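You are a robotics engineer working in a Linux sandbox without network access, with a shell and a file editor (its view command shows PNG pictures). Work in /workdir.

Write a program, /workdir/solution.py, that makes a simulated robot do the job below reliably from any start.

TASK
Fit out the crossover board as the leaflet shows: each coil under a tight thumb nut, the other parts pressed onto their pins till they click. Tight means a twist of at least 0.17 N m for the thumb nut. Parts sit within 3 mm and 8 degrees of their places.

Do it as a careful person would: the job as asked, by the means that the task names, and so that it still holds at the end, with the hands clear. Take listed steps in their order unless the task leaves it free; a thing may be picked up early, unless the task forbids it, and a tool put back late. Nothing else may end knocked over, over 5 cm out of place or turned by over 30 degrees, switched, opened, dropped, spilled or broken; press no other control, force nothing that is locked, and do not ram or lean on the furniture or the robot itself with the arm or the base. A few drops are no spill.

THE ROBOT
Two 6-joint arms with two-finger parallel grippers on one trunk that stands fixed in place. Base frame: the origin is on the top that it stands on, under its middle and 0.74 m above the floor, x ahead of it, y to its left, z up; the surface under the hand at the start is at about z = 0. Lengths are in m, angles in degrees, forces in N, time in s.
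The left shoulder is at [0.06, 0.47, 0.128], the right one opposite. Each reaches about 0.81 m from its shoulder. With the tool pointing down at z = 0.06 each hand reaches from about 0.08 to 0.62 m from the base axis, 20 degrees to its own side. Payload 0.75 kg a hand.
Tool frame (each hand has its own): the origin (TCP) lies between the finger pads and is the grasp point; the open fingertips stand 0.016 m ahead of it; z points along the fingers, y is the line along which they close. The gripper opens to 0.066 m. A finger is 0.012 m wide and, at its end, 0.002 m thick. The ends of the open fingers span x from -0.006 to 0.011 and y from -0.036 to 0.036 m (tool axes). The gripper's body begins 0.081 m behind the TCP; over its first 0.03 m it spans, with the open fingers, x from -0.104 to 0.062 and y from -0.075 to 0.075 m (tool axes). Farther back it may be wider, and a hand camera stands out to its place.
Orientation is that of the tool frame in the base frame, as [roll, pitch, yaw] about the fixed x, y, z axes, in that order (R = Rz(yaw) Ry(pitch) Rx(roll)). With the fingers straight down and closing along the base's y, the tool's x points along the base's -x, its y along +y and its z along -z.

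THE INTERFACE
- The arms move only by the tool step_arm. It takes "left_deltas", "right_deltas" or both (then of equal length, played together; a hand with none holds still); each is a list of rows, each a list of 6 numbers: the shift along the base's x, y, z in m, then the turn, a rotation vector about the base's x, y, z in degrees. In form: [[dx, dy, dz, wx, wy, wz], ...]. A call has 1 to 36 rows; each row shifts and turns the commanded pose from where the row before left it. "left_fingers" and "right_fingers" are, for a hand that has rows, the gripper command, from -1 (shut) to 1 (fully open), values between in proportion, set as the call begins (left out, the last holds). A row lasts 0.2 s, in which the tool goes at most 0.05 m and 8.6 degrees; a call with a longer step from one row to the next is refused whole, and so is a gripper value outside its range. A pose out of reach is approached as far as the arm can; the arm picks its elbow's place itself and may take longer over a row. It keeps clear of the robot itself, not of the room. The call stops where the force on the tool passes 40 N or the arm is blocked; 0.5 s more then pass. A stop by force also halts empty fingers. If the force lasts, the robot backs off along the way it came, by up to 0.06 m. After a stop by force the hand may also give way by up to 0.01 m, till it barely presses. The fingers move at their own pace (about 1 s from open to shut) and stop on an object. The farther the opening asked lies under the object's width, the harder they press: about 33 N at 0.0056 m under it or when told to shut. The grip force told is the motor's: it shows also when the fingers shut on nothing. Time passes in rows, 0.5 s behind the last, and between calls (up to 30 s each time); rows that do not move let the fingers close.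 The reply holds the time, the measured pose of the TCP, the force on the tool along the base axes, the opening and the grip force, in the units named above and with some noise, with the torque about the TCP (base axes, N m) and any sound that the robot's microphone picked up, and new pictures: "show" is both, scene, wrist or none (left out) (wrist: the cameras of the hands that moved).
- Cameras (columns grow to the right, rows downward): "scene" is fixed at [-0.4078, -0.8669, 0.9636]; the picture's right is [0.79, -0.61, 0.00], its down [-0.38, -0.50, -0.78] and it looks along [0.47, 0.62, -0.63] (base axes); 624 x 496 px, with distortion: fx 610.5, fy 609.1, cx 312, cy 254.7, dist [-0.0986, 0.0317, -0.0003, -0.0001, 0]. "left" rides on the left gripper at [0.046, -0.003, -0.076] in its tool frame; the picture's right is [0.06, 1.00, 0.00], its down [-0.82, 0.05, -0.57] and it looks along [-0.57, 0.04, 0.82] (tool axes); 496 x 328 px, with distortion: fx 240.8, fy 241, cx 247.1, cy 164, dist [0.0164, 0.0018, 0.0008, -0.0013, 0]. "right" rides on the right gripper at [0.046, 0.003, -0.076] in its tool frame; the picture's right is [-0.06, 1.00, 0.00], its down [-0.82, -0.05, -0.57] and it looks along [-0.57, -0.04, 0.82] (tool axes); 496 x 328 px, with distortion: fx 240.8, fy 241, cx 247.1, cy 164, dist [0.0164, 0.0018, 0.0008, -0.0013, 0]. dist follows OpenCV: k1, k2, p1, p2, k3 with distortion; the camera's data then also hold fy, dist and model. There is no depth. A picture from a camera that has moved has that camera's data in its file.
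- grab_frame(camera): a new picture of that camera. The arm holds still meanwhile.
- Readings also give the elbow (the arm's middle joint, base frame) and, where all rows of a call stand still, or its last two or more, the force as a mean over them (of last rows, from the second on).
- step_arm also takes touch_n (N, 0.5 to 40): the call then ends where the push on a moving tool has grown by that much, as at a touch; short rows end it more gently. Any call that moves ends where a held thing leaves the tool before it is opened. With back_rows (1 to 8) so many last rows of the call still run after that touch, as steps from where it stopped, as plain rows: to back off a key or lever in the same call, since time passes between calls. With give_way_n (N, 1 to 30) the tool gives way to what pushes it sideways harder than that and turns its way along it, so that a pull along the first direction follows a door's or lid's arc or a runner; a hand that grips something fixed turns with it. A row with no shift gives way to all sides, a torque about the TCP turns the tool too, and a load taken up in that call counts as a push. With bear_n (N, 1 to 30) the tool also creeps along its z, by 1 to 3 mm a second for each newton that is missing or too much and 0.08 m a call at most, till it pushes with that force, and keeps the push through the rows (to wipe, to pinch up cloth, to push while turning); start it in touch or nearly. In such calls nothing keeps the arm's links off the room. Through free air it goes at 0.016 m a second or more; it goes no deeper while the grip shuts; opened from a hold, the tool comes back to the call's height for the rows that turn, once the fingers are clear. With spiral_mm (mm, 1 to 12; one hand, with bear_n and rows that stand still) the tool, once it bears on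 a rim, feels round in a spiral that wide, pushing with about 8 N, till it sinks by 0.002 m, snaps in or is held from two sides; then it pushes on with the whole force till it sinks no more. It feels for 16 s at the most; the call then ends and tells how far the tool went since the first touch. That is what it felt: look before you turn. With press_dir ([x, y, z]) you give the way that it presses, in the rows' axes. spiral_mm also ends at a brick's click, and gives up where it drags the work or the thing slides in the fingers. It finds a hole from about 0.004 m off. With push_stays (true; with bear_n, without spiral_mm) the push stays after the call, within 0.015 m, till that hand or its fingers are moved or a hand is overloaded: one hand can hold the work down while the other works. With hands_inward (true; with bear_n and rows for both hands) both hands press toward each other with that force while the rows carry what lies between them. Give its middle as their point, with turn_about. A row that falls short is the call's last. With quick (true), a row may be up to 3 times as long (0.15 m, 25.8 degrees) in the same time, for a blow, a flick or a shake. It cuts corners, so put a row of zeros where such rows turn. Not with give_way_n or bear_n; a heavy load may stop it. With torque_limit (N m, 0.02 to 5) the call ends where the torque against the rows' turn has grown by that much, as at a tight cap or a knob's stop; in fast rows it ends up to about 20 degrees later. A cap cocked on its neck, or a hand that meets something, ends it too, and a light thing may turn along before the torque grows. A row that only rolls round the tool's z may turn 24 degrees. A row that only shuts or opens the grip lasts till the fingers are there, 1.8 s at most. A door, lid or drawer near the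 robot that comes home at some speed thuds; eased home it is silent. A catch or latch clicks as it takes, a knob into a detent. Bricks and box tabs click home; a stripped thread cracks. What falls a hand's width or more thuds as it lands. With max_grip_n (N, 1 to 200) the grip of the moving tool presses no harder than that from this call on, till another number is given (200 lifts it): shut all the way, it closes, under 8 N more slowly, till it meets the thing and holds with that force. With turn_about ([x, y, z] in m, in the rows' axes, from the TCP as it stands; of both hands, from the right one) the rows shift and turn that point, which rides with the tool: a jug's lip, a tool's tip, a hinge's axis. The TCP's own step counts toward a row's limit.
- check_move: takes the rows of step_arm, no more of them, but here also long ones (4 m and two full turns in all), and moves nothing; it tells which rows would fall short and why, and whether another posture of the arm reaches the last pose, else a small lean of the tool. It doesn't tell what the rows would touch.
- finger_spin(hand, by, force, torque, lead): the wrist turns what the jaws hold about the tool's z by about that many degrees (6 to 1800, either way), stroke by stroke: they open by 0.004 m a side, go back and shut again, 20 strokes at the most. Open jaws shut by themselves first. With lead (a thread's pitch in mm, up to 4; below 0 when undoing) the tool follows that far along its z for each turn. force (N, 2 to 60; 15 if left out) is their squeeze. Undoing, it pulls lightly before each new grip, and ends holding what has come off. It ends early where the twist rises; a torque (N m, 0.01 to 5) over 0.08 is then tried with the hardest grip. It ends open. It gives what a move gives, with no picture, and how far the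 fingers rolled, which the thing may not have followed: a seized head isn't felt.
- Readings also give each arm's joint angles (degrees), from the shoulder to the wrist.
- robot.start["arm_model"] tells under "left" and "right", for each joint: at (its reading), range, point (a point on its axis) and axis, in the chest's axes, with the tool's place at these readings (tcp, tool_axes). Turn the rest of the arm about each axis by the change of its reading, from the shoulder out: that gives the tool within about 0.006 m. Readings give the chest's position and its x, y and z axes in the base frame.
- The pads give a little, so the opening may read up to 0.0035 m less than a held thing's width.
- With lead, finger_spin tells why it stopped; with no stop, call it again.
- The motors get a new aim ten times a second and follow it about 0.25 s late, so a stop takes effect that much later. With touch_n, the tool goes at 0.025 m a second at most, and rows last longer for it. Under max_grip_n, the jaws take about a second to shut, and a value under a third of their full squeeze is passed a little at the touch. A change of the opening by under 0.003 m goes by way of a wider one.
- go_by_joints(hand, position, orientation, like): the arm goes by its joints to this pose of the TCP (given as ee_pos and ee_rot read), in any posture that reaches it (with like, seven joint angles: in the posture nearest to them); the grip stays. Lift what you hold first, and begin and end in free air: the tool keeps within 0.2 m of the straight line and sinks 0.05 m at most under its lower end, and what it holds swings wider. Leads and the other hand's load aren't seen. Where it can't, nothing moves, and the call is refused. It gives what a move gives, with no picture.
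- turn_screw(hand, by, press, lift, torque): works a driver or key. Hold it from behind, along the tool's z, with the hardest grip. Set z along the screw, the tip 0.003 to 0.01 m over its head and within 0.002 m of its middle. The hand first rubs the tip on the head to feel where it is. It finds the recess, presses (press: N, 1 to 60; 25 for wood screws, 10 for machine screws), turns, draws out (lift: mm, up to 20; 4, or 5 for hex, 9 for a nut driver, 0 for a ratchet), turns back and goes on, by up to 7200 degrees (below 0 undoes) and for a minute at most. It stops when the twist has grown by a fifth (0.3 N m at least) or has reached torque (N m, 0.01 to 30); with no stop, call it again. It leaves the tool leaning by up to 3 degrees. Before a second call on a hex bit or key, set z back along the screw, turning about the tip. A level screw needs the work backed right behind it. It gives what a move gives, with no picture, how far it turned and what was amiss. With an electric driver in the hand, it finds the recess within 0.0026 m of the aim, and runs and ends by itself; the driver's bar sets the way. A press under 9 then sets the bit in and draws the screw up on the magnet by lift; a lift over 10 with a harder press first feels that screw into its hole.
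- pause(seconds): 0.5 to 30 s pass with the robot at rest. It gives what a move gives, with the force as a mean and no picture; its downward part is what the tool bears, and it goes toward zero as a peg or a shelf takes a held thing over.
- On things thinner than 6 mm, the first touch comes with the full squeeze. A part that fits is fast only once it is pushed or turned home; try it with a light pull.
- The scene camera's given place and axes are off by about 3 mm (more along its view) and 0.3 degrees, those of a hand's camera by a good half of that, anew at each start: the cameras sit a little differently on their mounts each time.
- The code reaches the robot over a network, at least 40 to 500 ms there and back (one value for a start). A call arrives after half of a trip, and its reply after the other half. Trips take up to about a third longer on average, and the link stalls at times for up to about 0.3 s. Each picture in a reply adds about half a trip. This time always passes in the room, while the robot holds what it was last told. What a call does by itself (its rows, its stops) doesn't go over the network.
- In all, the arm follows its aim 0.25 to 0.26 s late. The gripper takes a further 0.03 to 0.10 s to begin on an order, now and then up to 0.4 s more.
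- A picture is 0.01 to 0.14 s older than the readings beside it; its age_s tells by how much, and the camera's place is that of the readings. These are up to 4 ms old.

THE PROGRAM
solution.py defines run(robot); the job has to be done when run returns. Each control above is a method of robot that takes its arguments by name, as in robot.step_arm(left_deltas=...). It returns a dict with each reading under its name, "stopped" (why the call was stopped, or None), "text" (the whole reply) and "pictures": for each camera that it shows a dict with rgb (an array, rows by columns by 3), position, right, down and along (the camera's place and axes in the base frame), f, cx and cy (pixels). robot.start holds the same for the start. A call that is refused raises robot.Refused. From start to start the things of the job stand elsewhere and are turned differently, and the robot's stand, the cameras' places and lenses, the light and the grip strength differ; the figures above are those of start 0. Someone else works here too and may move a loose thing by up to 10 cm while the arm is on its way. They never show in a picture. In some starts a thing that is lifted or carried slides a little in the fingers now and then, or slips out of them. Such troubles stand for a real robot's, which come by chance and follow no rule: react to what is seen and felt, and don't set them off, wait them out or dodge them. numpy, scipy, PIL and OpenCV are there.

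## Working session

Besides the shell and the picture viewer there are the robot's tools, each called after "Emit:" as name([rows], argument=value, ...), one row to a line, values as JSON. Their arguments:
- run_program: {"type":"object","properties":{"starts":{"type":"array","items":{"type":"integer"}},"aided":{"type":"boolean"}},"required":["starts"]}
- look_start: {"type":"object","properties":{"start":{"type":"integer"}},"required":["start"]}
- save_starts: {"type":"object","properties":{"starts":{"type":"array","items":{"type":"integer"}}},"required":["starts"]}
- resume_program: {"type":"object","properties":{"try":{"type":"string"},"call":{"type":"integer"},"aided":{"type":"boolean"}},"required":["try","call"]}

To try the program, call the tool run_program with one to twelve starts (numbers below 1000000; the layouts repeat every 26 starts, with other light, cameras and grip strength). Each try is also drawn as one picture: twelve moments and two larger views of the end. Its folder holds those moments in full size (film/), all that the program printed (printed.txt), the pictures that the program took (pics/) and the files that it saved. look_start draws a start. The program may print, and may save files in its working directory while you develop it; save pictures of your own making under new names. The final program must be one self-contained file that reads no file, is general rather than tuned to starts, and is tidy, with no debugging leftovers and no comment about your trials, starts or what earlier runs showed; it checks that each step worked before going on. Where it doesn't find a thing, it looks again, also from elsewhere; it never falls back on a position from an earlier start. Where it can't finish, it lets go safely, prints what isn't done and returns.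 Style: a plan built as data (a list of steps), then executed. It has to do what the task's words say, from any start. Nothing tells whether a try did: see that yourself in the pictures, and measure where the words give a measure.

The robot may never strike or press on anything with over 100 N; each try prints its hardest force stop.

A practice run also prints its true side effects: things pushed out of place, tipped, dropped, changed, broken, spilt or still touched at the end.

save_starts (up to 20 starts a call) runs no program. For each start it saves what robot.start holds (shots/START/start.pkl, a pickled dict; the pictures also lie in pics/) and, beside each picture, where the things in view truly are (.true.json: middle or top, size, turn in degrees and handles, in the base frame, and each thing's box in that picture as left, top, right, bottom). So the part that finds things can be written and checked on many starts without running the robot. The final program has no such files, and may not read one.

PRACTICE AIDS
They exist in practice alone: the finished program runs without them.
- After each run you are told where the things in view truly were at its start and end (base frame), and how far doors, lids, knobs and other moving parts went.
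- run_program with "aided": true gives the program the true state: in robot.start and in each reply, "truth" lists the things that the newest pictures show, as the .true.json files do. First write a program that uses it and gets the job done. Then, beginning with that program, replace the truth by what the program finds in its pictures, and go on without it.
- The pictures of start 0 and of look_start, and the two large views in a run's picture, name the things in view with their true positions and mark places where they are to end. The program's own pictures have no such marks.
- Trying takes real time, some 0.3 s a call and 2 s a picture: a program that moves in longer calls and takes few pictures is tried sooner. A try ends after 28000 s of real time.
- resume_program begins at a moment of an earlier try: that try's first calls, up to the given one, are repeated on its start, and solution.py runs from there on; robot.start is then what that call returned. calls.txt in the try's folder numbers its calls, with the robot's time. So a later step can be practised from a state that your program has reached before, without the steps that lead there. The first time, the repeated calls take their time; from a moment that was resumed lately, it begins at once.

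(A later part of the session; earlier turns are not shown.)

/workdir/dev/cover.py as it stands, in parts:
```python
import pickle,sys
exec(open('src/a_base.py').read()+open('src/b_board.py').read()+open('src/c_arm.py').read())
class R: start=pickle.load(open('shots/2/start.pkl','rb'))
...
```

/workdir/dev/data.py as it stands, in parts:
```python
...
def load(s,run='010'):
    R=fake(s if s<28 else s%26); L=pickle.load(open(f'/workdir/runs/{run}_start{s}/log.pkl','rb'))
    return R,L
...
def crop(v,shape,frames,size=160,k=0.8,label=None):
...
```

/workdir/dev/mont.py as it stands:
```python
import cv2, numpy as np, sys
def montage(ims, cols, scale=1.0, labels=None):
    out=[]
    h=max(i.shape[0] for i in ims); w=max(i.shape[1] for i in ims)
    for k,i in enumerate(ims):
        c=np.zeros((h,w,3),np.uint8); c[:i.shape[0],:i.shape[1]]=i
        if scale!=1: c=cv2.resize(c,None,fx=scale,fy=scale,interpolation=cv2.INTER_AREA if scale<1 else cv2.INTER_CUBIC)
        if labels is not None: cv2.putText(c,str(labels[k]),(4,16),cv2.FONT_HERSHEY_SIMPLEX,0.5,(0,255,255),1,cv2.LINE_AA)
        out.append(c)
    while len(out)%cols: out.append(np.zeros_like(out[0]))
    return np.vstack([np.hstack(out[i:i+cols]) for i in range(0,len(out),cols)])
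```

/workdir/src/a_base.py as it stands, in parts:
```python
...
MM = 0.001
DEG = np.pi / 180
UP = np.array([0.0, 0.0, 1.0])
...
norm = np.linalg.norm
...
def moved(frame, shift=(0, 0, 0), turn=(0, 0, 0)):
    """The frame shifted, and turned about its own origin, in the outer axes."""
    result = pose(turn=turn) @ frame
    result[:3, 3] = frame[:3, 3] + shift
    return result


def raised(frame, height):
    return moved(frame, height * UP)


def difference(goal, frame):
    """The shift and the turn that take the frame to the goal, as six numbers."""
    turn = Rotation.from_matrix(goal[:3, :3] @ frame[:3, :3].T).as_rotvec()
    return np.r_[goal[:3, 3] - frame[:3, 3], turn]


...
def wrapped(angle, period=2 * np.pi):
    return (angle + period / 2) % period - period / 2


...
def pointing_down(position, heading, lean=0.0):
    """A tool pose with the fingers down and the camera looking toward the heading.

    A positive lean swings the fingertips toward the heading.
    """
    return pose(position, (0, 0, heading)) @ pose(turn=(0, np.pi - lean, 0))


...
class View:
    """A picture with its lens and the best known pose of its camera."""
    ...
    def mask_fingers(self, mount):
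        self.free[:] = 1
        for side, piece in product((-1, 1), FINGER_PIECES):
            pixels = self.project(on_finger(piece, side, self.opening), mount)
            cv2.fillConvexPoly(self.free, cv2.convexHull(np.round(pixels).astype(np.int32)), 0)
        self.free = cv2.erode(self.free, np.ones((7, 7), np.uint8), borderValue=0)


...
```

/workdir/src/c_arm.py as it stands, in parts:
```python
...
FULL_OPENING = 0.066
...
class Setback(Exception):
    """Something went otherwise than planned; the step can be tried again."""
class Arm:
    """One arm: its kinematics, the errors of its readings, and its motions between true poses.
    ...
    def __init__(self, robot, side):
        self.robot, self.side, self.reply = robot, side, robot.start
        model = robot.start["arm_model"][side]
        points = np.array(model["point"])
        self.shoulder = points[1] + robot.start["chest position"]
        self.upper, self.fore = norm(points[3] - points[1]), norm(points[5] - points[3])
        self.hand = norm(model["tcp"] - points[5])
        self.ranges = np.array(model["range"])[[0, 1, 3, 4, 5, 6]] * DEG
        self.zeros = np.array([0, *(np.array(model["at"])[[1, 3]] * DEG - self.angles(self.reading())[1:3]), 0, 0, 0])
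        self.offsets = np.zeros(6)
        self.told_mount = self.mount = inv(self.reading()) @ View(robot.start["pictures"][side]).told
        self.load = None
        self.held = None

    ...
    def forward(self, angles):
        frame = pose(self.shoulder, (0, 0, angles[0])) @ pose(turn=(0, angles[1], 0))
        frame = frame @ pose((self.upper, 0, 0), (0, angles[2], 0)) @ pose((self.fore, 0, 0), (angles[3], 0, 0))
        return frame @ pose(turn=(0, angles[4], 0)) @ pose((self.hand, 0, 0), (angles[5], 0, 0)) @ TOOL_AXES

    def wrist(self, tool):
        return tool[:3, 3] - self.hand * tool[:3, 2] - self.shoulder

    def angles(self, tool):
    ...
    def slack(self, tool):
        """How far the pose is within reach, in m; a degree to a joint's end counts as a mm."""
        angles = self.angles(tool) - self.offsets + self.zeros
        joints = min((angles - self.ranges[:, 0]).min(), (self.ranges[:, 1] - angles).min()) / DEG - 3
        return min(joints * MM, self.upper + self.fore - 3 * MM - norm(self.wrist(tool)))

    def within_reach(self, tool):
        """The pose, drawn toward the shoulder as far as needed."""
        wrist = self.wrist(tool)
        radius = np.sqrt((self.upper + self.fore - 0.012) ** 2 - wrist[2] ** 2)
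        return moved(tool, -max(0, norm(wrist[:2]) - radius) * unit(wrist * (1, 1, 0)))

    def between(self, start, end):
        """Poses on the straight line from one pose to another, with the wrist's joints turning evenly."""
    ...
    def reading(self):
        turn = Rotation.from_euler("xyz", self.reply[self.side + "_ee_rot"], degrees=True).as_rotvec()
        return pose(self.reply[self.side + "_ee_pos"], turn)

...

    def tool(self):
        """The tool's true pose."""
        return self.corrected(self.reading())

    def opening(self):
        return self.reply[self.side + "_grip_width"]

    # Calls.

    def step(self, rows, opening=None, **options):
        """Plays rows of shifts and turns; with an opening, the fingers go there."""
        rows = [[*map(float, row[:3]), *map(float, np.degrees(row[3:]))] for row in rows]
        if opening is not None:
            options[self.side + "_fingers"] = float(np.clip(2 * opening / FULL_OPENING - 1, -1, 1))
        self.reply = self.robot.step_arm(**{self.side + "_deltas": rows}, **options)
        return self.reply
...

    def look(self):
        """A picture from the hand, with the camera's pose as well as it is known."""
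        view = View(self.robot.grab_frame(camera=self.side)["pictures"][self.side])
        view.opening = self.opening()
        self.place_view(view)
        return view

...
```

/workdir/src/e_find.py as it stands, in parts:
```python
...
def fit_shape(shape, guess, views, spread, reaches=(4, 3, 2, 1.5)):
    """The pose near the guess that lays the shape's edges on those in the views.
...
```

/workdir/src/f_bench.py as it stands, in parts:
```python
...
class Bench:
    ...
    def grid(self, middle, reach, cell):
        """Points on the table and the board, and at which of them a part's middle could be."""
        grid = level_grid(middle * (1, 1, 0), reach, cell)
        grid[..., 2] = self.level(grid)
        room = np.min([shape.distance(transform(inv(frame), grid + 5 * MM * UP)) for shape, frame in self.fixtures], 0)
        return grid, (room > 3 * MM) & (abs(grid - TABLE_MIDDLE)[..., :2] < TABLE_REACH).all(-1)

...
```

```bash
cd /workdir/dev; cat > t_fric.py <<'E'
from data import *
import matplotlib; matplotlib.use('Agg'); import matplotlib.pyplot as plt
s=int(sys.argv[1])
L,start=pickle.load(open(f'/workdir/runs/012_start{s}/log.pkl','rb'))
class RR: pass
RR.start=start; a=Arm(RR,'left')
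def jac(a,q):
    T=a.forward(q); return np.stack([difference(a.forward(q+d),T)/1e-6 for d in np.eye(6)*1e-6],1)
fig,ax=plt.subplots(6,3,figsize=(16,14))
for c,name in enumerate(('far','mid','near')):
    E=[e for e in L if e['tag'][0]==name]
    Q=[];QC=[];TAU=[]
    for e in E:
        a.reply=e['r']; q=a.angles(a.reading()); Q.append(q); QC.append(a.angles(e['cmd'])); J=jac(a,q)
        TAU.append(np.r_[J[:3,:3].T@e['r']['left_contact_force'],J[3:,3:].T@e['r']['left_wrist_torque']])
    Q,QC,TAU=map(np.array,(Q,QC,TAU))
    for j in range(6):
        ax[j,c].plot((QC[:,j]-QC[0,j])/DEG,'k'); ax[j,c].plot((Q[:,j]-QC[0,j])/DEG,'r'); ax[j,c].plot(TAU[:,j]*(0.5 if j<3 else 5),'b',lw=0.6); ax[j,c].grid()
plt.tight_layout(); plt.savefig('/workdir/v/f.png',dpi=90)
E
python3 t_fric.py 0
```

```text
Traceback (most recent call last):
  File "/workdir/dev/t_fric.py", line 2, in <module>
    import matplotlib; matplotlib.use('Agg'); import matplotlib.pyplot as plt
    ^^^^^^^^^^^^^^^^^
ModuleNotFoundError: No module named 'matplotlib'
```

View /workdir/v/f.png

```text
The path /workdir/v/f.png does not exist. Please provide a valid path.
```

```bash
cd /workdir/dev; cat > plot.py <<'E'
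import cv2, numpy as np
COL={'k':(0,0,0),'r':(0,0,220),'b':(220,80,0),'g':(0,150,0),'m':(200,0,200)}
def panel(series,w=520,h=200,title='',dots=False):
    im=np.full((h,w,3),255,np.uint8)
    xs=np.concatenate([np.asarray(s[0],float) for s in series]); ys=np.concatenate([np.asarray(s[1],float) for s in series])
    x0,x1,y0,y1=xs.min(),xs.max()+1e-9,ys.min(),ys.max()+1e-9
    def P(x,y): return np.c_[30+(np.asarray(x,float)-x0)/(x1-x0)*(w-35),h-14-(np.asarray(y,float)-y0)/(y1-y0)*(h-20)]
    def ticks(a,b):
        st=10**np.floor(np.log10((b-a)/3)); st*=[k for k in(1,2,5,10) if (b-a)/(st*k)<=8][0]; return np.arange(np.ceil(a/st),np.floor(b/st)+1)*st
    for t in ticks(y0,y1):
        p=P([x0,x1],[t,t]).astype(int); cv2.line(im,tuple(p[0]),tuple(p[1]),(220,)*3); cv2.putText(im,f'{t:g}',(0,p[0,1]+3),0,0.33,(0,0,0),1,cv2.LINE_AA)
    for t in ticks(x0,x1):
        p=P([t,t],[y0,y1]).astype(int); cv2.line(im,tuple(p[0]),tuple(p[1]),(220,)*3); cv2.putText(im,f'{t:g}',(p[0,0]-6,h-2),0,0.33,(0,0,0),1,cv2.LINE_AA)
    for x,y,c in series:
        p=(P(x,y)*16).astype(np.int32)
        if dots or len(c)>1:
            for q in p: cv2.circle(im,tuple(q.tolist()),24,COL[c[0]],-1,cv2.LINE_AA,4)
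        else: cv2.polylines(im,[p],False,COL[c],1,cv2.LINE_AA,4)
    cv2.putText(im,title,(34,14),0,0.42,(0,0,0),1,cv2.LINE_AA)
    return im
E
cat > t_fric.py <<'E'
from data import *
from plot import panel
s=int(sys.argv[1])
L,start=pickle.load(open(f'/workdir/runs/012_start{s}/log.pkl','rb'))
class RR: pass
RR.start=start; a=Arm(RR,'left')
def jac(a,q):
    T=a.forward(q); return np.stack([difference(a.forward(q+d),T)/1e-6 for d in np.eye(6)*1e-6],1)
ims={}
for c,name in enumerate(('far','mid','near')):
    E=[e for e in L if e['tag'][0]==name]
    Q=[];QC=[];TAU=[]
    for e in E:
        a.reply=e['r']; q=a.angles(a.reading()); Q.append(q); QC.append(a.angles(e['cmd'])); J=jac(a,q)
        TAU.append(np.r_[J[:3,:3].T@e['r']['left_contact_force'],J[3:,3:].T@e['r']['left_wrist_torque']])
    Q,QC,TAU=map(np.array,(Q,QC,TAU)); x=np.arange(len(Q))
    for j in range(6):
        ims[j,c]=panel([(x,(QC[:,j]-QC[0,j])/DEG,'k'),(x,(Q[:,j]-QC[0,j])/DEG,'r'),(x,TAU[:,j]*(0.5 if j<3 else 3),'b')],title=f'{name} j{j}')
cv2.imwrite('/workdir/v/f.png',montage([ims[j,c] for j in range(6) for c in range(3)],3))
E
python3 t_fric.py 0
```

```text
(no output)
```

View /workdir/v/f.png

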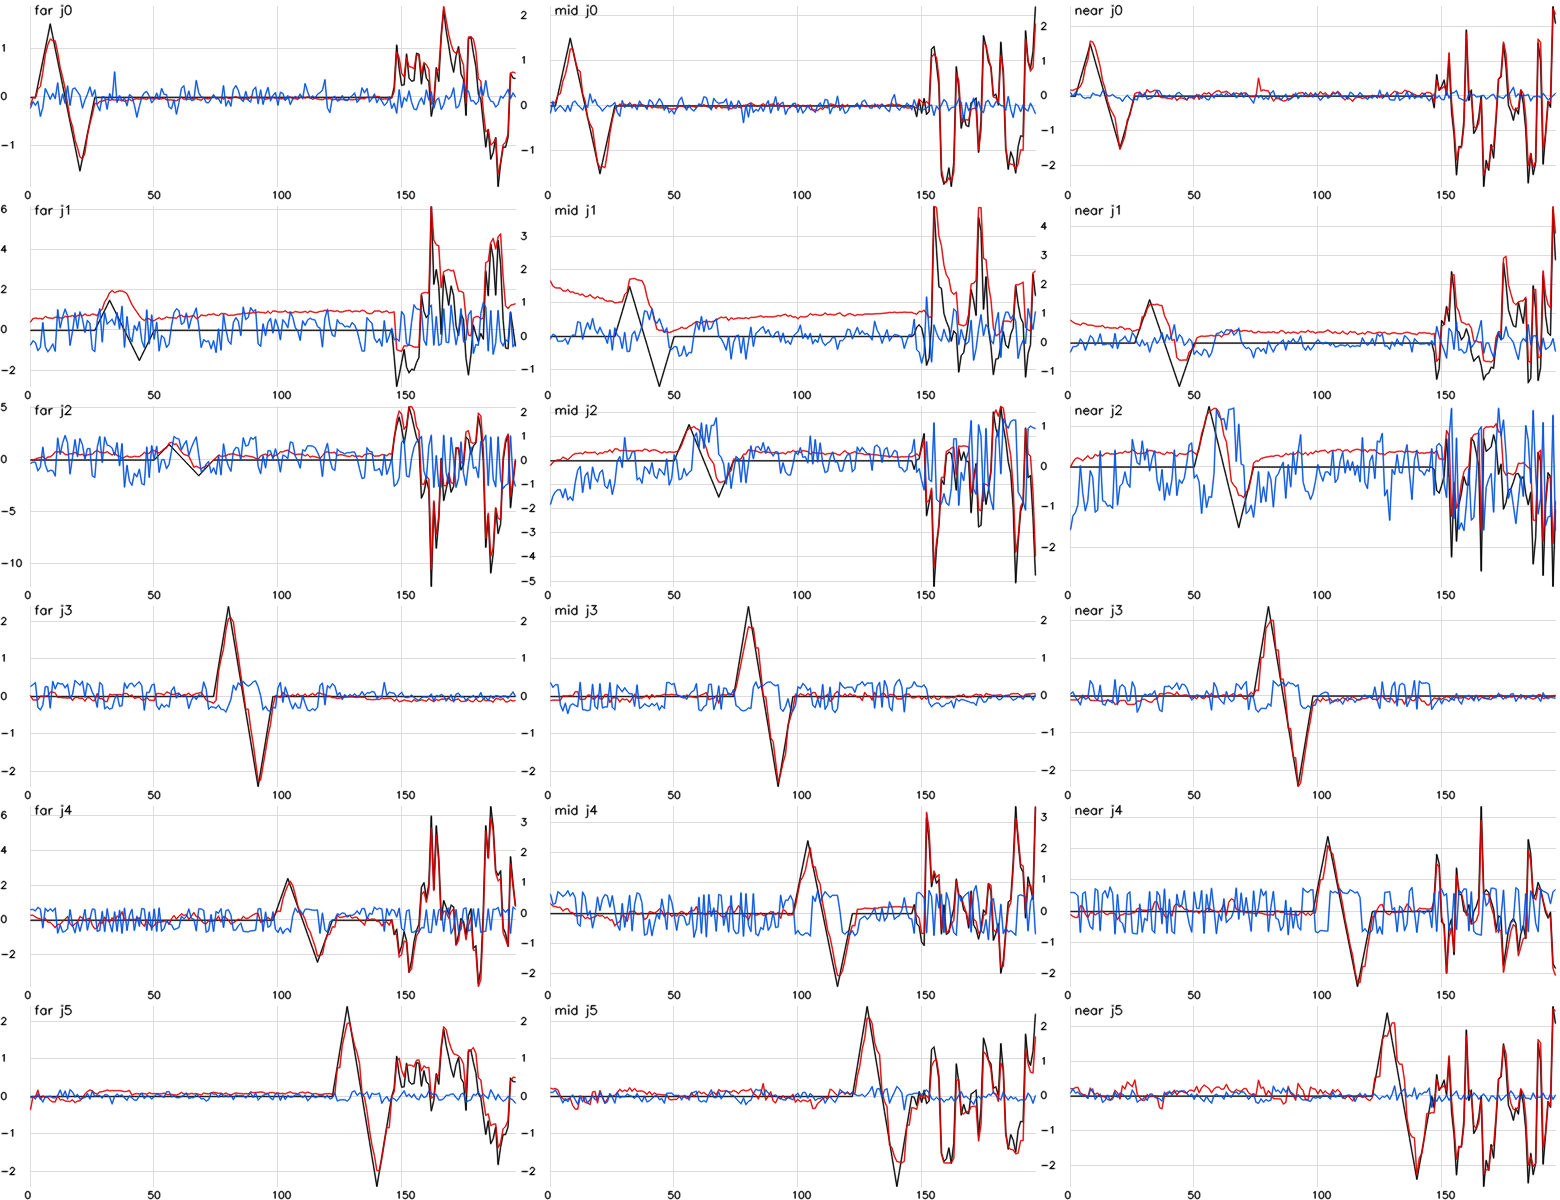

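```bash
cd /workdir/dev; cat > t_fric2.py <<'E'
from data import *
from plot import panel
ims={}; S={}
for s,col in zip((0,1,3),'rgb'):
  L,start=pickle.load(open(f'/workdir/runs/012_start{s}/log.pkl','rb'))
  class RR: pass
  RR.start=start; a=Arm(RR,'left')
  for c,name in enumerate(('far','mid','near')):
    E=[e for e in L if e['tag'][0]==name]
    Q=[];QC=[]
    for e in E:
        a.reply=e['r']; Q.append(a.angles(a.reading())); QC.append(a.angles(e['cmd']))
    Q,QC=np.array(Q)/DEG,np.array(QC)/DEG
    for j in range(6):
        x=QC[1:,j]-Q[:-1,j]; y=Q[1:,j]-Q[:-1,j]; k=abs(x)<3.5
        S.setdefault((j,c),[]).append((x[k],y[k],col+'.'))
        def pred(p): return np.where(x>p[1],x-p[1],np.where(x<p[0],x-p[0],0))
        f=least_squares(lambda p:pred(p)-y,[np.median(x)-.2,np.median(x)+.2],loss='soft_l1',f_scale=0.1)
        print(s,name,j,'mid %.2f d %.2f'%(f.x.mean(),np.ptp(f.x)/2),'rms %.2f'%np.std(f.fun[-50:]),end=' | ' if j<5 else '\n') if j==0 else print('%.2f %.2f (%.2f)'%(f.x.mean(),np.ptp(f.x)/2,np.std(f.fun[-50:])),end=' | ' if j<5 else '\n')
cv2.imwrite('/workdir/v/f.png',montage([panel(S[j,c],w=400,h=260,title=f'{c} j{j}') for j in (0,1,2,4) for c in range(3)],3))
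for e in L[125:145]: print(e['tag'],e['r']['left_ee_pos'],e['r']['left_ee_rot'],e['r']['left_joint angles'])
E
python3 t_fric2.py
```

```text
0 far 0 mid -0.09 d 0.15 rms 0.05 | -1.21 0.93 (0.11) | -0.72 0.53 (0.21) | 0.00 0.27 (0.04) | 0.18 0.27 (0.16) | -0.17 0.26 (0.07)
0 mid 0 mid 0.07 d 0.17 rms 0.08 | -0.82 0.65 (0.08) | -0.38 0.40 (0.13) | 0.01 0.24 (0.04) | -0.01 0.21 (0.12) | 0.14 0.27 (0.10)
0 near 0 mid -0.11 d 0.17 rms 0.11 | -0.43 0.41 (0.10) | -0.49 0.42 (0.09) | 0.01 0.26 (0.05) | 0.14 0.22 (0.12) | -0.15 0.20 (0.10)
1 far 0 mid -0.03 d 0.16 rms 0.07 | -1.24 0.95 (0.10) | -0.65 0.51 (0.18) | 0.01 0.28 (0.05) | 0.21 0.24 (0.10) | 0.02 0.20 (0.05)
1 mid 0 mid 0.07 d 0.14 rms 0.05 | -0.78 0.71 (0.06) | -0.50 0.41 (0.09) | 0.04 0.22 (0.04) | 0.09 0.22 (0.08) | 0.12 0.20 (0.06)
1 near 0 mid -0.12 d 0.19 rms 0.10 | -0.43 0.43 (0.07) | -0.48 0.39 (0.08) | -0.01 0.27 (0.05) | 0.11 0.25 (0.10) | 0.04 0.25 (0.10)
3 far 0 mid -0.01 d 0.24 rms 0.12 | -1.21 0.96 (0.12) | -0.66 0.55 (0.28) | -0.05 0.27 (0.04) | 0.15 0.30 (0.17) | 0.00 0.22 (0.13)
3 mid 0 mid -0.03 d 0.20 rms 0.06 | -0.86 0.64 (0.07) | -0.38 0.39 (0.15) | -0.07 0.23 (0.05) | -0.03 0.24 (0.15) | 0.01 0.22 (0.09)
3 near 0 mid -0.12 d 0.22 rms 0.12 | -0.44 0.40 (0.10) | -0.46 0.41 (0.08) | -0.14 0.27 (0.04) | 0.10 0.23 (0.11) | 0.00 0.20 (0.13)
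('far', 5) [0.3549, 0.0354, 0.1187] [179.9, -1.4, 129.0] [55.8, 37.6, 0.0, 54.4, 0.0, 89.4, 4.8]
('far', 5) [0.3549, 0.0354, 0.1187] [179.9, -1.4, 128.7] [55.8, 37.6, 0.0, 54.4, 0.0, 89.4, 4.5]
('far', 5) [0.3549, 0.0355, 0.1187] [179.9, -1.4, 128.4] [55.8, 37.6, 0.0, 54.4, 0.0, 89.4, 4.2]
('far', 5) [0.3549, 0.0355, 0.1186] [179.9, -1.4, 127.9] [55.8, 37.6, 0.0, 54.5, 0.0, 89.4, 3.7]
('far', 5) [0.3549, 0.0354, 0.1187] [179.9, -1.4, 127.8] [55.8, 37.6, 0.0, 54.4, 0.0, 89.4, 3.6]
('far', 5) [0.3549, 0.0354, 0.1186] [179.9, -1.4, 128.3] [55.8, 37.6, 0.0, 54.4, 0.0, 89.4, 4.1]
('far', 5) [0.3549, 0.0354, 0.1186] [179.9, -1.4, 128.7] [55.8, 37.6, 0.0, 54.5, 0.0, 89.4, 4.5]
('far', 5) [0.3549, 0.0354, 0.1186] [179.8, -1.4, 129.1] [55.8, 37.6, 0.0, 54.5, 0.0, 89.4, 4.9]
('far', 5) [0.3549, 0.0354, 0.1186] [179.8, -1.4, 129.4] [55.8, 37.6, 0.0, 54.5, 0.0, 89.4, 5.2]
('far', 5) [0.3549, 0.0354, 0.1187] [179.8, -1.4, 129.8] [55.8, 37.6, 0.0, 54.5, 0.0, 89.4, 5.6]
('far', 5) [0.3549, 0.0354, 0.1187] [179.8, -1.4, 130.2] [55.9, 37.6, 0.0, 54.5, 0.0, 89.4, 6.0]
('far', 5) [0.3549, 0.0354, 0.1187] [179.8, -1.4, 130.6] [55.8, 37.6, 0.0, 54.5, 0.0, 89.3, 6.4]
('far', 5) [0.355, 0.0354, 0.1188] [179.8, -1.4, 131.0] [55.8, 37.6, 0.0, 54.5, 0.0, 89.3, 6.8]
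('far', 5) [0.355, 0.0353, 0.1188] [179.8, -1.3, 131.3] [55.9, 37.6, 0.0, 54.4, -0.1, 89.4, 7.2]
('far', 5) [0.355, 0.0353, 0.1188] [179.8, -1.3, 131.6] [55.9, 37.6, 0.0, 54.5, -0.1, 89.3, 7.4]
('far', 5) [0.355, 0.0354, 0.1187] [179.7, -1.3, 132.1] [55.8, 37.6, 0.0, 54.5, -0.1, 89.3, 7.9]
('far', 5) [0.3551, 0.0354, 0.1187] [179.7, -1.3, 132.2] [55.8, 37.6, 0.0, 54.5, -0.1, 89.3, 7.9]
('far', 5) [0.3551, 0.0354, 0.1186] [179.7, -1.3, 131.7] [55.8, 37.6, 0.0, 54.5, -0.1, 89.3, 7.5]
('far', 5) [0.3551, 0.0355, 0.1186] [179.8, -1.3, 131.3] [55.8, 37.6, 0.0, 54.5, -0.1, 89.3, 7.1]
('far', 5) [0.3551, 0.0355, 0.1186] [179.8, -1.3, 131.0] [55.8, 37.6, 0.0, 54.5, -0.1, 89.3, 6.8]
```

View /workdir/v/f.png

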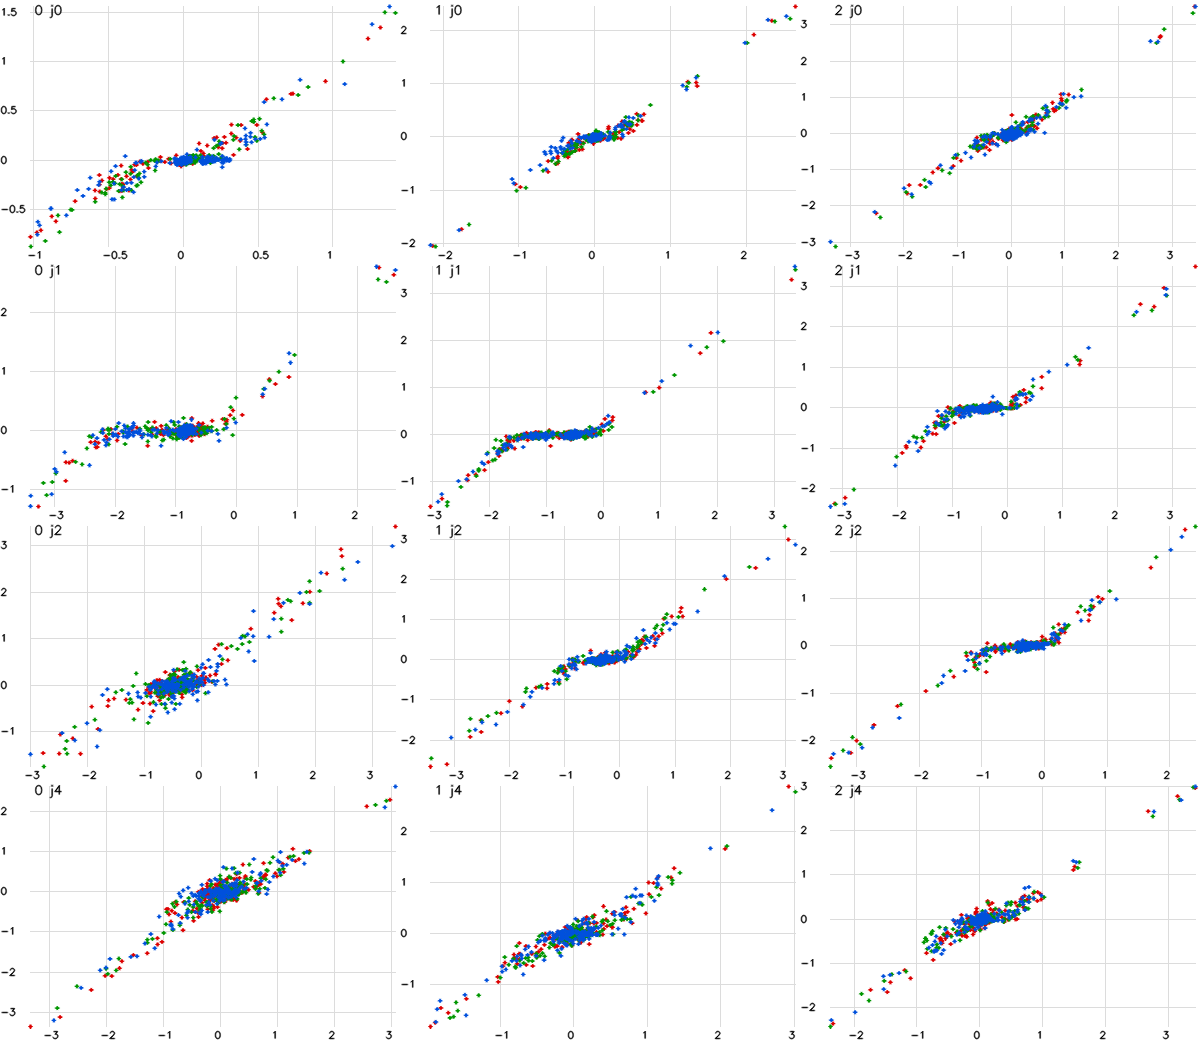

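```bash
cd /workdir; python3 - <<'E'
import pickle,numpy as np
np.set_printoptions(suppress=True,precision=3,linewidth=160)
L=pickle.load(open('/workdir/runs/011_start7/log.pkl','rb'))
for e in L:
    if e['tag']=='step' and 208<e['r']['clock']<226: print(e['r']['clock'],len(e['rows']),np.degrees(e['rows'][0][3:]),e['r']['left_ee_pos'],e['r']['left_ee_rot'],e['r']['left_joint angles'],e['r']['left_wrist_torque'],e['r']['text'].split('\n')[-3:-2])
E
for s in 1 5 6; do echo == $s; sed -n '/> screw_on/,/> release/p' runs/011_start$s/out.txt | sed 's/  */ /g' | sed -n '/< hover/,$p' | cut -c1-170 | head -12; done
```

```text
209.5 2 [0. 0. 0.] [0.3558, 0.022, 0.0651] [179.3, -3.8, 131.4] [56.6, 44.4, 0.0, 52.6, -0.2, 86.9, 7.9] [0.19, 0.22, 0.0] ['chest position: [0.0, 0.0, 0.1281]']
212.1 10 [ -0.666   1.111 -19.18 ] [0.3584, 0.0185, 0.0621] [-178.8, 4.2, -41.0] [56.5, 46.2, 0.0, 49.7, 0.0, 88.3, -164.6] [-0.25, -0.03, 0.08] ["left joints allow a turn about the tool's z of: [10.0, -340.0]"]
213.1 1 [0. 0. 0.] [0.3598, 0.022, 0.0589] [-178.6, 5.0, -40.9] [56.2, 46.6, 0.0, 49.7, -0.1, 88.8, -164.8] [-0.35, -0.12, 0.06] ["left joints allow a turn about the tool's z of: [10.0, -340.0]"]
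217.3 18 [ 0.967 -1.465 19.317] [0.3302, -0.0038, 0.0551] [177.7, 3.2, -80.1] [59.9, 47.2, 0.0, 49.3, 1.1, 87.2, 159.7] [-0.26, 0.21, -0.78] ["left joints allow a turn about the tool's z of: [340.0, -10.0]"]
218.6 1 [0. 0. 0.] [0.3363, 0.0061, 0.0528] [177.8, 4.9, -74.5] [58.9, 47.2, 0.0, 49.8, 0.8, 88.3, 164.5] [-0.11, -0.13, -0.04] ["left joints allow a turn about the tool's z of: [340.0, -10.0]"]
224.5 18 [ -1.159   1.395 -19.295] [0.3328, 0.0077, 0.0444] [-179.2, 6.3, -43.7] [59.1, 47.5, 0.0, 50.9, 0.9, 87.8, -164.8] [-0.02, -0.01, -0.02] ["left joints allow a turn about the tool's z of: [10.0, -340.0]"]
225.9 1 [0. 0. 0.] [0.3199, -0.0018, 0.0444] [-179.8, 5.8, -46.1] [60.7, 47.5, 0.0, 50.9, 1.2, 87.2, -165.6] [0.21, -0.07, -0.26] ["left joints allow a turn about the tool's z of: [10.0, -340.0]"]
== 1
 236.1 < hover [357.2 35.9 69.2] yaw 119.9 tilt [-4.2 7.6]
 236.1 > lower left [357.2 35.9 69.2] yaw 119.9 tilt [-4.2 7.6]
 237.8 125. l 5 {'touch_n': 6} [357.1 35.1 78.3] t [-4. 7.8] h-60.3 F -9.9 13.7 -2.8 Tz -0.04 w23.5 32.9 stopped in row 5 (left hand): the force on the tool changed by as
 237.8 < lower 0.0091
 240.4 126. l 10 {'torque_limit': 0.3, 'bear_n': 3} o0 [361.8 38.4 73.9] t [-5. 8.6] h139.1 F -1.7 4.3 5.9 Tz 0.07 w23.1 32.8 
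 241.8 127. l 1 o34 [362.4 38.5 72.8] t [-4.9 8.6] h139.0 F 7.3 -8.9 2.6 Tz -0.02 w32.9 0.1 
 246.0 128. l 18 [356.3 35.9 64.7] t [-5.6 9.7] h108.1 F 5.3 -6.6 2.1 Tz -0.04 w32.9 0.1 
 247.2 129. l 1 o0 [358.2 37. 62.9] t [-5.6 9.4] h108.4 F 10.8 -14.2 4.7 Tz 0.0 w5.4 32.8 
 249.7 130. l 18 {'torque_limit': 0.3, 'bear_n': 3} o0 [367.4 34.1 62.1] t [-5.1 7.5] h21.8 F 6.4 -6.6 5.9 Tz -0.2 w7.0 32.9 stopped in row 6 (left hand): the torque grew
 250.8 131. l 3 [367.4 34.2 62. ] t [-5.1 7.5] h22.1 F 7.9 -10.1 4.5 Tz -0.18 w6.6 33.0 
 250.8 > release left
== 5
 251.7 < hover [359.5 33.3 67.2] yaw 130.3 tilt [-3.6 4.6]
 251.7 > lower left [359.5 33.3 67.2] yaw 130.3 tilt [-3.6 4.6]
 253.2 116. l 4 {'touch_n': 6} [360.5 33.6 78.7] t [-3.3 4.6] h-49.9 F 3.6 -5.0 1.4 Tz 0.01 w23.4 33.2 stopped in row 3 (left hand): the force on the tool changed by as m
 253.2 < lower 0.0115
 256.0 117. l 10 {'torque_limit': 0.3, 'bear_n': 3} o0 [365.1 36. 78.2] t [-3.9 5.4] h140.1 F -6.7 10.4 8.1 Tz 0.04 w23.4 33.4 
 257.6 118. l 1 o33 [365.4 36.3 77.4] t [-3.8 5.4] h140.0 F 5.9 -8.5 2.1 Tz -0.03 w33.2 0.0 
 262.0 119. l 18 [358.5 36.6 66.5] t [-4.4 6.8] h108.7 F -5.1 6.5 -0.2 Tz -0.06 w33.2 0.1 
 263.4 120. l 1 o0 [360. 37.5 66.5] t [-4.7 6.7] h109.2 F -10.9 15.7 -0.1 Tz -0.07 w5.7 33.3 
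 266.7 121. l 18 {'torque_limit': 0.3, 'bear_n': 3} o0 [374.6 29.5 64.6] t [-3.6 3.6] h-10.8 F 0.5 -0.2 -0.7 Tz 0.0 w0.0 23.9 stopped in row 7 (left hand): the force on t
 268.1 122. l 3 [374.6 29.5 64.6] t [-3.6 3.6] h-10.8 F 0.4 -0.8 0.4 Tz -0.01 w0.0 23.9 ['stops so far: 1, the hardest at 40 N']
 268.1 > release left
== 6
 216.8 < hover [360.6 74.9 70. ] yaw 138.5 tilt [-8.2 7.4]
 216.8 > lower left [360.6 74.9 70. ] yaw 138.5 tilt [-8.2 7.4]
 218.7 103. l 5 {'touch_n': 6} [362.9 72.6 76. ] t [-7.7 6.9] h-41.8 F -0.8 1.3 -2.8 Tz 0.0 w23.7 27.9 stopped in row 5 (left hand): the force on the tool changed by as m
 218.7 < lower 0.0060
 221.5 104. l 10 {'torque_limit': 0.3, 'bear_n': 3} o0 [363.4 73.1 68.5] t [-7.8 6.6] h145.6 F 6.8 -7.6 5.0 Tz 0.03 w23.9 28.3 ['stops so far: 1']
 222.7 105. l 1 o34 [361.3 76. 66.2] t [-8.4 7.4] h145.5 F -1.6 2.9 1.9 Tz -0.01 w34.1 0.0 ['stops so far: 1']
 227.1 106. l 18 [359.1 77. 58.2] t [-9.2 8.3] h115.7 F 0.4 -0.8 -1.1 Tz 0.0 w34.1 0.1 ['stops so far: 1']
 228.3 107. l 1 o0 [360.2 77.8 58.3] t [-9. 8.4] h116.0 F 5.7 -6.9 0.0 Tz -0.06 w21.6 28.3 ['stops so far: 1']
 234.2 108. l 18 {'torque_limit': 0.3, 'bear_n': 3} o0 [360.1 76.1 45.9] t [-7.5 7.9] h146.2 F 12.3 -15.5 1.9 Tz 0.0 w18.7 27.9 ['stops so far: 1']
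 235.4 109. l 1 o34 [356.4 79.1 41.8] t [-8.4 8.4] h145.8 F 5.0 -7.4 0.5 Tz -0.01 w33.6 0.0 ['stops so far: 1']
 239.8 110. l 18 [353.6 75.7 41.7] t [-8.9 8.3] h114.4 F 7.6 -10.4 0.5 Tz -0.06 w33.3 0.1 ['stops so far: 1']
 241.1 111. l 1 o0 [357.7 79.5 41. ] t [-9.1 8.2] h115.4 F 11.2 -11.6 0.7 Tz -0.03 w17.1 28.0 ['stops so far: 1']
```

```bash
cd /workdir; grep -n -i -B3 -A3 "room" runs/009_start2/printed.txt runs/009_start2/out.txt 2>/dev/null | cut -c1-420 | head -30; grep -n -i "spin" runs/009_start2/calls.txt | cut -c1-300
```

```text
runs/009_start2/out.txt-41-hover 309.8 [363.6  31.7  86.4] tilt [0.2 0.1] hd -60.0 F [0.8, -0.5, 3.9] w 0.0241 26.0  
runs/009_start2/out.txt-42-pressed 326.6 [364.8  29.   68.8] tilt [ 1.  -1.2] hd -60.2 F [-1.02, 0.63, 8.74] w 0.0241 25.8 stopped in row 4 (left hand): it sank and bears again, or is held from two sides; the commanded pose is now the measured one ['the left tool went since the first touch: [0.0014, -0.0025, -0.0037]', 'stopped in row 4 (left hand): it sank and bears again, or is held from two sides; the commanded po
runs/009_start2/out.txt-43-   bottom over board 0.026771024642994475
runs/009_start2/out.txt:44:spun 356.6 [359.2  37.1  64. ] tilt [ 0.8 -0.1] hd 126.6 F [0.6, -2.1, 0.5] w 0.0241 15.6 the arm has no room for the strokes ['fingers rolled: 153.0', 'strokes: 5', 'stopped: the arm has no room for the strokes']
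runs/009_start2/out.txt:45:spun 401.5 [366.4  25.8  54.9] tilt [ 1.3 -0.1] hd 126.4 F [3.1, -3.6, -0.4] w 0.0363 14.8 the arm has no room for the strokes ['fingers rolled: 124.0', 'strokes: 5', 'stopped: the arm has no room for the strokes']
runs/009_start2/out.txt:46:spun 429.1 [366.7  25.5  55.7] tilt [2.3 0.2] hd 125.9 F [4.9, -5.1, 2.2] w 0.0356 14.1 the arm has no room for the strokes ['fingers rolled: 15.0', 'strokes: 3', 'stopped: the arm has no room for the strokes']
143:143 356.6 s finger_spin
145:145 401.5 s finger_spin
147:147 429.1 s finger_spin
```

```bash
cd /workdir/dev; cat > t_hand.py <<'E'
from data import *
def view2(e,start):
    p=dict(start['pictures'][e['side']]); p['rgb']=cv2.imdecode(e['png'],1)
    v=View(p); v.told=e['told']; v.opening=e['opening']; v.camera=e['camera']; v.tool=e['tool']; v.mask_fingers(e['mount']); v.e=e
    return v
if __name__=='__main__':
  ims=[]
  for s in (1,5,6,7):
    L=pickle.load(open(f'/workdir/runs/011_start{s}/log.pkl','rb')); seen=set()
    for e in L:
        if e['tag']=='view' and e['load'] and e['load'] not in seen and 'hover' in e['by']:
            seen.add(e['load']); v=view2(e,L[-1]['start']); v.camera=e['mount']; v.free[:]=1
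            sh=KINDS[e['load']].shape
            f=fit_shape(sh,e['held'],[v],np.array([3*MM,0.4*MM,3*MM,1*DEG,6*DEG,2*DEG]),(10,7,5,3,2,1.5))
            ims.append(crop(v,sh,[e['held'],f],380,0.9,f"{s} {e['load']}"))
  cv2.imwrite('/workdir/v/f.png',montage(ims[:12],4))
E
python3 t_hand.py
```

```text
(no output)
```

View /workdir/v/f.png

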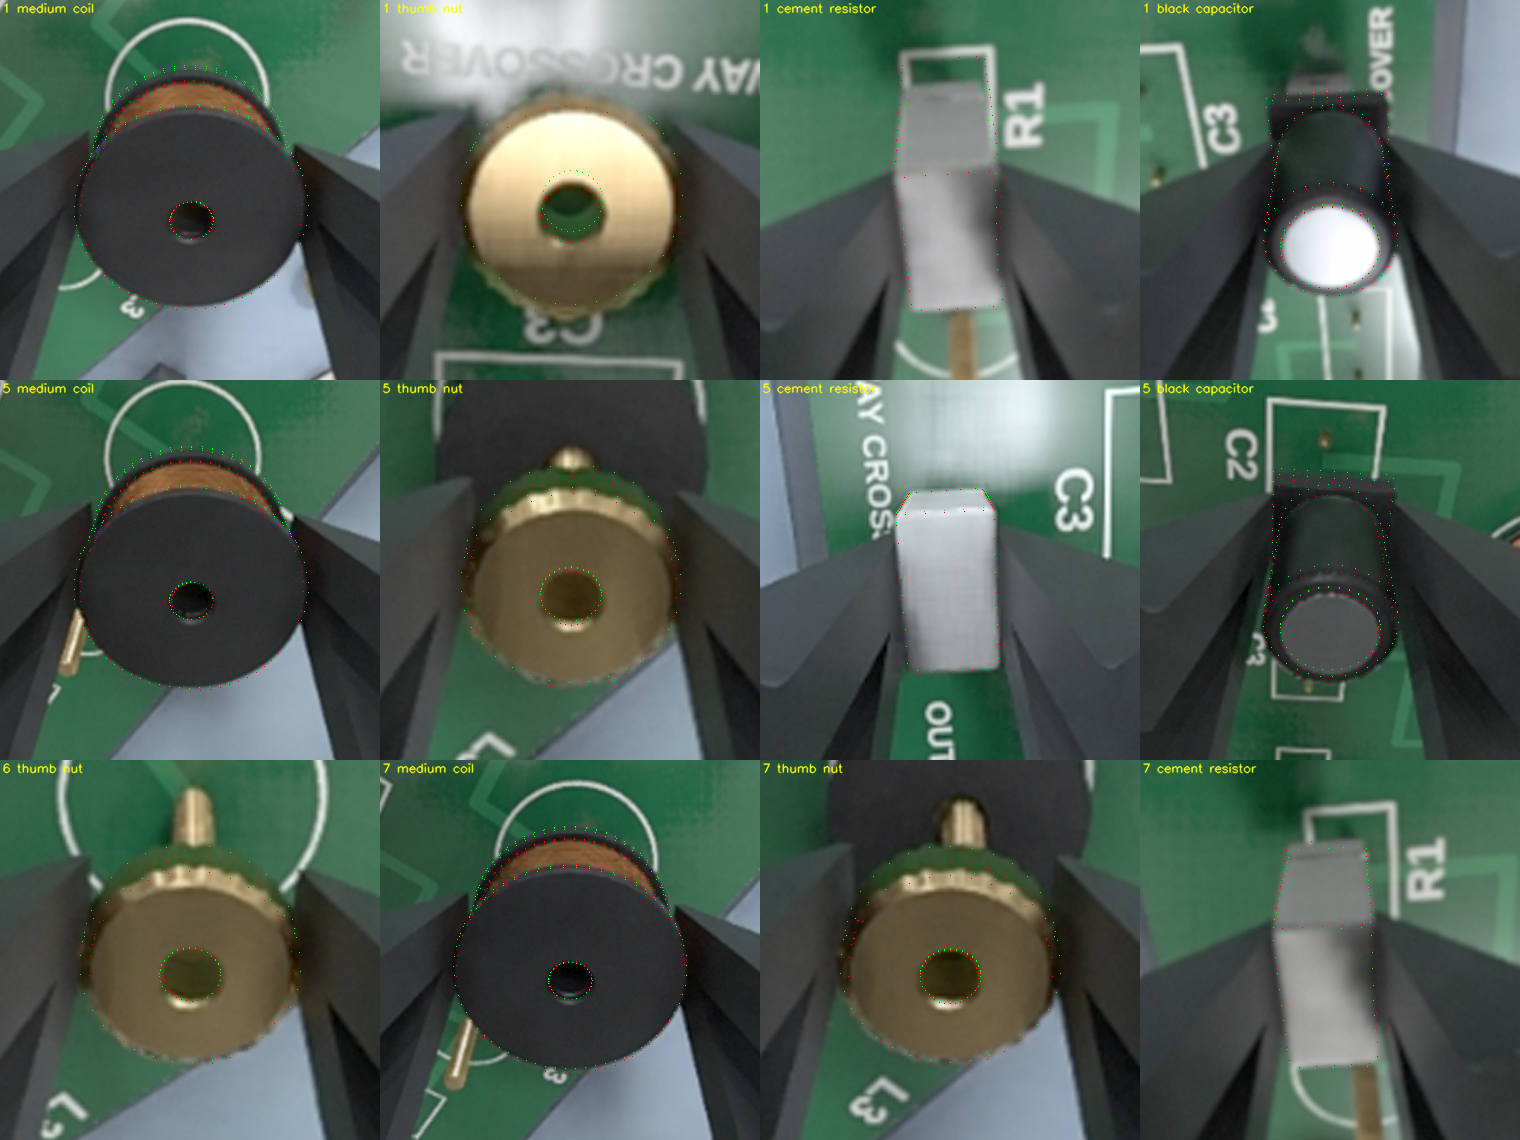

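```bash
cd /workdir; python3 - <<'E'
s=open('src/c_arm.py').read()
a=s.index("    # Calls."); b=s.index("    def look(self):")
s=s[:a]+'''    # Friction: a joint stands still till its aim leads it by the half width of a band.

    def band(self, angles):
        """The middle and the half width of each joint's band; both grow with the arm's leverage."""
        reach = self.upper * np.cos(angles[1]) + self.fore * np.cos(angles[1] + angles[2])
        return (np.array([0, 0.22 - 2.72 * reach, -0.5, 0, 0.1, 0]) * DEG,
                np.array([0.16, 1.75 * reach - 0.03, 0.41, 0.23, 0.21, 0.2]) * DEG)

    def rows_through(self, path, pace):
        """Rows through true poses that lead each joint by its band, and the joints' last directions."""
        tools = [self.tool()]
        for tool in path:
            change = difference(tool, tools[-1])
            count = int(max(norm(change[:3]) / pace, norm(change[3:]) / (7 * DEG))) + 1
            tools += [moved(tools[-1], *np.split(change * k / count, 2)) for k in range(1, count + 1)]
        angles = np.unwrap([self.angles(tool) for tool in tools], axis=0) - self.offsets
        angles = np.vstack([angles[:-1], [angles[-1] - rest * (angles[-1] - angles[-2]) for rest in (0.4, 0.1, 0)]])
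        middle, half = self.band(angles[0])
        lead = np.clip((wrapped(self.angles(self.aim) - angles[0]) - middle) / half, -1, 1)
        rows, aim, turning_points = [], self.aim, angles[0]
        for goal in angles[1:]:
            moves = abs(goal - turning_points) > 0.04 * DEG
            lead, turning_points = np.where(moves, np.sign(goal - turning_points), lead), np.where(moves, goal, turning_points)
            middle, half = self.band(goal)
            change = difference(self.forward(goal + middle + lead * half), aim)
            count = int(max(norm(change[:3]) / 0.049, norm(change[3:]) / (8.5 * DEG))) + 1
            rows += [change / count] * count
            aim = moved(aim, change[:3], change[3:])
        return rows, lead

    # Calls.

    def step(self, rows, opening=None, **options):
        """Plays rows of shifts and turns; with an opening, the fingers go there."""
        if opening is not None:
            options[self.side + "_fingers"] = float(np.clip(2 * opening / FULL_OPENING - 1, -1, 1))
        options[self.side + "_deltas"] = [[*map(float, row[:3]), *map(float, np.degrees(row[3:]))] for row in rows]
        self.reply = self.robot.step_arm(**options)
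        for row in rows:
            self.aim = moved(self.aim, row[:3], row[3:])
        if self.reply["stopped"] or "bear_n" in options:
            self.aim = self.reading()
        return self.reply

    def push(self, path, pace, **options):
        """Moves through true poses, though something may hold the tool back. Returns the joints' directions."""
        rows, directions = self.rows_through(path, pace)
        for first in range(0, len(rows), 36):
            if self.step(rows[first:first + 36], **options)["stopped"]:
                raise Setback(self.reply["stopped"])
        return directions

    def follow(self, path, pace=0.04, **options):
        """Moves through true poses in free air, where the joints that have moved tell their aims."""
        before = self.angles(self.reading())
        directions = self.push(path, pace, **options)
        angles = self.angles(self.reading())
        middle, half = self.band(angles)
        lead = np.clip(wrapped(self.angles(self.aim) - angles) - middle, -half, half)
        self.aim = self.forward(angles + middle + np.where(abs(angles - before) > half + 0.3 * DEG, directions * half, lead))

    def settle(self, goal, within=0.7 * MM, tries=5):
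        """Works off what is left between the tool and a goal close by."""
        for _ in range(tries):
            error = difference(goal, self.tool())
            if norm(error[:2]) < within and abs(error[2]) < 2 * within and norm(error[3:]) < 1 * DEG:
                return
            self.follow([goal], pace=0.01)

'''+s[b:]
s=s.replace("        self.load = None\n","        self.aim = self.reading()\n        self.load = None\n",1)
open('src/c_arm.py','w').write(s)
E
cat > dev/x3.py <<'E'
import pickle
np.set_printoptions(suppress=True,linewidth=200,precision=1)
def run(robot):
    f=open('out.txt','w'); LOG=[]; rng=np.random.default_rng(0); sc=np.array([1000]*3+[57.3]*3)
    arms=[Arm(robot,s) for s in('left','right')]
    for a in arms: a.follow([pointing_down((0.28,0.85*a.shoulder[1],0.16),0)])
    for arm in arms:
      sg=np.sign(arm.shoulder[1])
      for i in range(24):
        r=rng.uniform(0.22,0.585); az=-sg*rng.uniform(0,60)*DEG
        p=arm.shoulder*(1,1,0)+(r*np.cos(az),r*np.sin(az),0.12); p[0]=min(p[0],0.42)
        g=pointing_down(p,az+rng.uniform(-2,2)); g=arm.within_reach(g)
        E=[]
        arm.follow(arm.between(arm.tool(),raised(g,0.02))+[g]); E.append(difference(g,arm.tool())*sc)
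        for k in range(3): arm.follow([g],pace=0.01); E.append(difference(g,arm.tool())*sc)
        g=raised(g,-0.012); arm.follow([g],pace=0.005); E.append(difference(g,arm.tool())*sc)
        g=raised(g,-0.025); arm.follow([g],pace=0.005); E.append(difference(g,arm.tool())*sc)
        g=raised(g,0.03); arm.follow([g],pace=0.01); E.append(difference(g,arm.tool())*sc)
        LOG.append((arm.side,norm(arm.wrist(g)[:2]),np.array(E)))
      arm.follow(arm.between(arm.tool(),pointing_down((0.28,0.85*arm.shoulder[1],0.16),0)))
    arm=arms[0]; CK=[]
    for az in (-40,):
     for z in (0.02,):
      for lean in (0,-15,-30):
       for rel in (0,45,90,135,170):
        for r in (0.20,0.18,0.16,0.14,0.12,0.10):
            p=arm.shoulder*(1,1,0)+(r*np.cos(az*DEG),r*np.sin(az*DEG),z)
            g=moved(pointing_down(p,(az+rel)*DEG),turn=-lean*DEG*np.array([-np.sin(az*DEG),np.cos(az*DEG),0]))
            m=moved(g,(p-arm.shoulder)*(1,1,0)/r*(0.3-r)+0.1*UP)
            rows=[difference(m,arm.aim),difference(g,m)]
            t=robot.check_move(left_deltas=[[*map(float,x[:3]),*map(float,np.degrees(x[3:]))] for x in rows])
            print(lean,rel,r,arm.angles(g)/DEG,'%.0f'%(arm.slack(g)*1000),t['text'][:330].replace('\n',' | '),file=f); CK.append((lean,rel,r,t))
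    pickle.dump((LOG,CK),open('log.pkl','wb')); f.close()
E
cat src/a_base.py src/b_board.py src/c_arm.py dev/x3.py > solution.py
```

```text
(no output)
```

Emit:
run_program(starts=[3])

```text
start 3: the program ran to its end; ended at 819 s after 437 calls; force stops 0; side effects: none; picture: runs/013_start3/film.png
truly, at the start (base frame, m): large coil middle [0.148, 0.021, 0.014], turned 166.0 degrees; medium coil middle [0.402, 0.391, 0.011], turned -10.0 degrees; small coil middle [0.368, 0.28, 0.008], turned 170.0 degrees; thumb nut middle [0.437, 0.173, 0.007], turned 4.0 degrees; thumb nut middle [0.322, 0.477, 0.007], turned 70.0 degrees; thumb nut middle [0.165, 0.253, 0.007], turned -73.0 degrees; blue capacitor middle [0.403, -0.326, 0.024], turned 28.0 degrees; black capacitor middle [0.482, -0.125, 0.018], turned -162.0 degrees; yellow capacitor middle [0.059, -0.115, 0.014], turned -141.0 degrees; red capacitor middle [0.311, -0.273, 0.012], turned 27.0 degrees; tweeter fuse middle [0.449, 0.064, 0.012], turned 110.0 degrees; cement resistor middle [0.482, -0.323, 0.017], turned -81.0 degrees; cement resistor middle [0.407, -0.196, 0.017], turned -176.0 degrees; terminal strip middle [0.47, -0.06, 0.01], turned 9.0 degrees; terminal strip middle [0.366, -0.436, 0.01], turned -82.0 degrees; leaflet middle [0.625, -0.016, 0.133], turned -92.0 degrees
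truly, at the end (base frame, m): large coil middle [0.148, 0.021, 0.014], turned 166.0 degrees; medium coil middle [0.402, 0.391, 0.011], turned -10.0 degrees; small coil middle [0.368, 0.28, 0.008], turned 170.0 degrees; thumb nut middle [0.437, 0.173, 0.007], turned 4.0 degrees; thumb nut middle [0.322, 0.477, 0.007], turned 70.0 degrees; blue capacitor middle [0.403, -0.326, 0.024], turned 28.0 degrees; black capacitor middle [0.482, -0.125, 0.018], turned -162.0 degrees; yellow capacitor middle [0.059, -0.115, 0.014], turned -141.0 degrees; red capacitor middle [0.311, -0.273, 0.012], turned 27.0 degrees; tweeter fuse middle [0.449, 0.064, 0.012], turned 110.0 degrees; cement resistor middle [0.482, -0.323, 0.017], turned -81.0 degrees; cement resistor middle [0.407, -0.196, 0.017], turned -176.0 degrees; terminal strip middle [0.47, -0.06, 0.01], turned 9.0 degrees; terminal strip middle [0.366, -0.436, 0.01], turned -82.0 degrees
```

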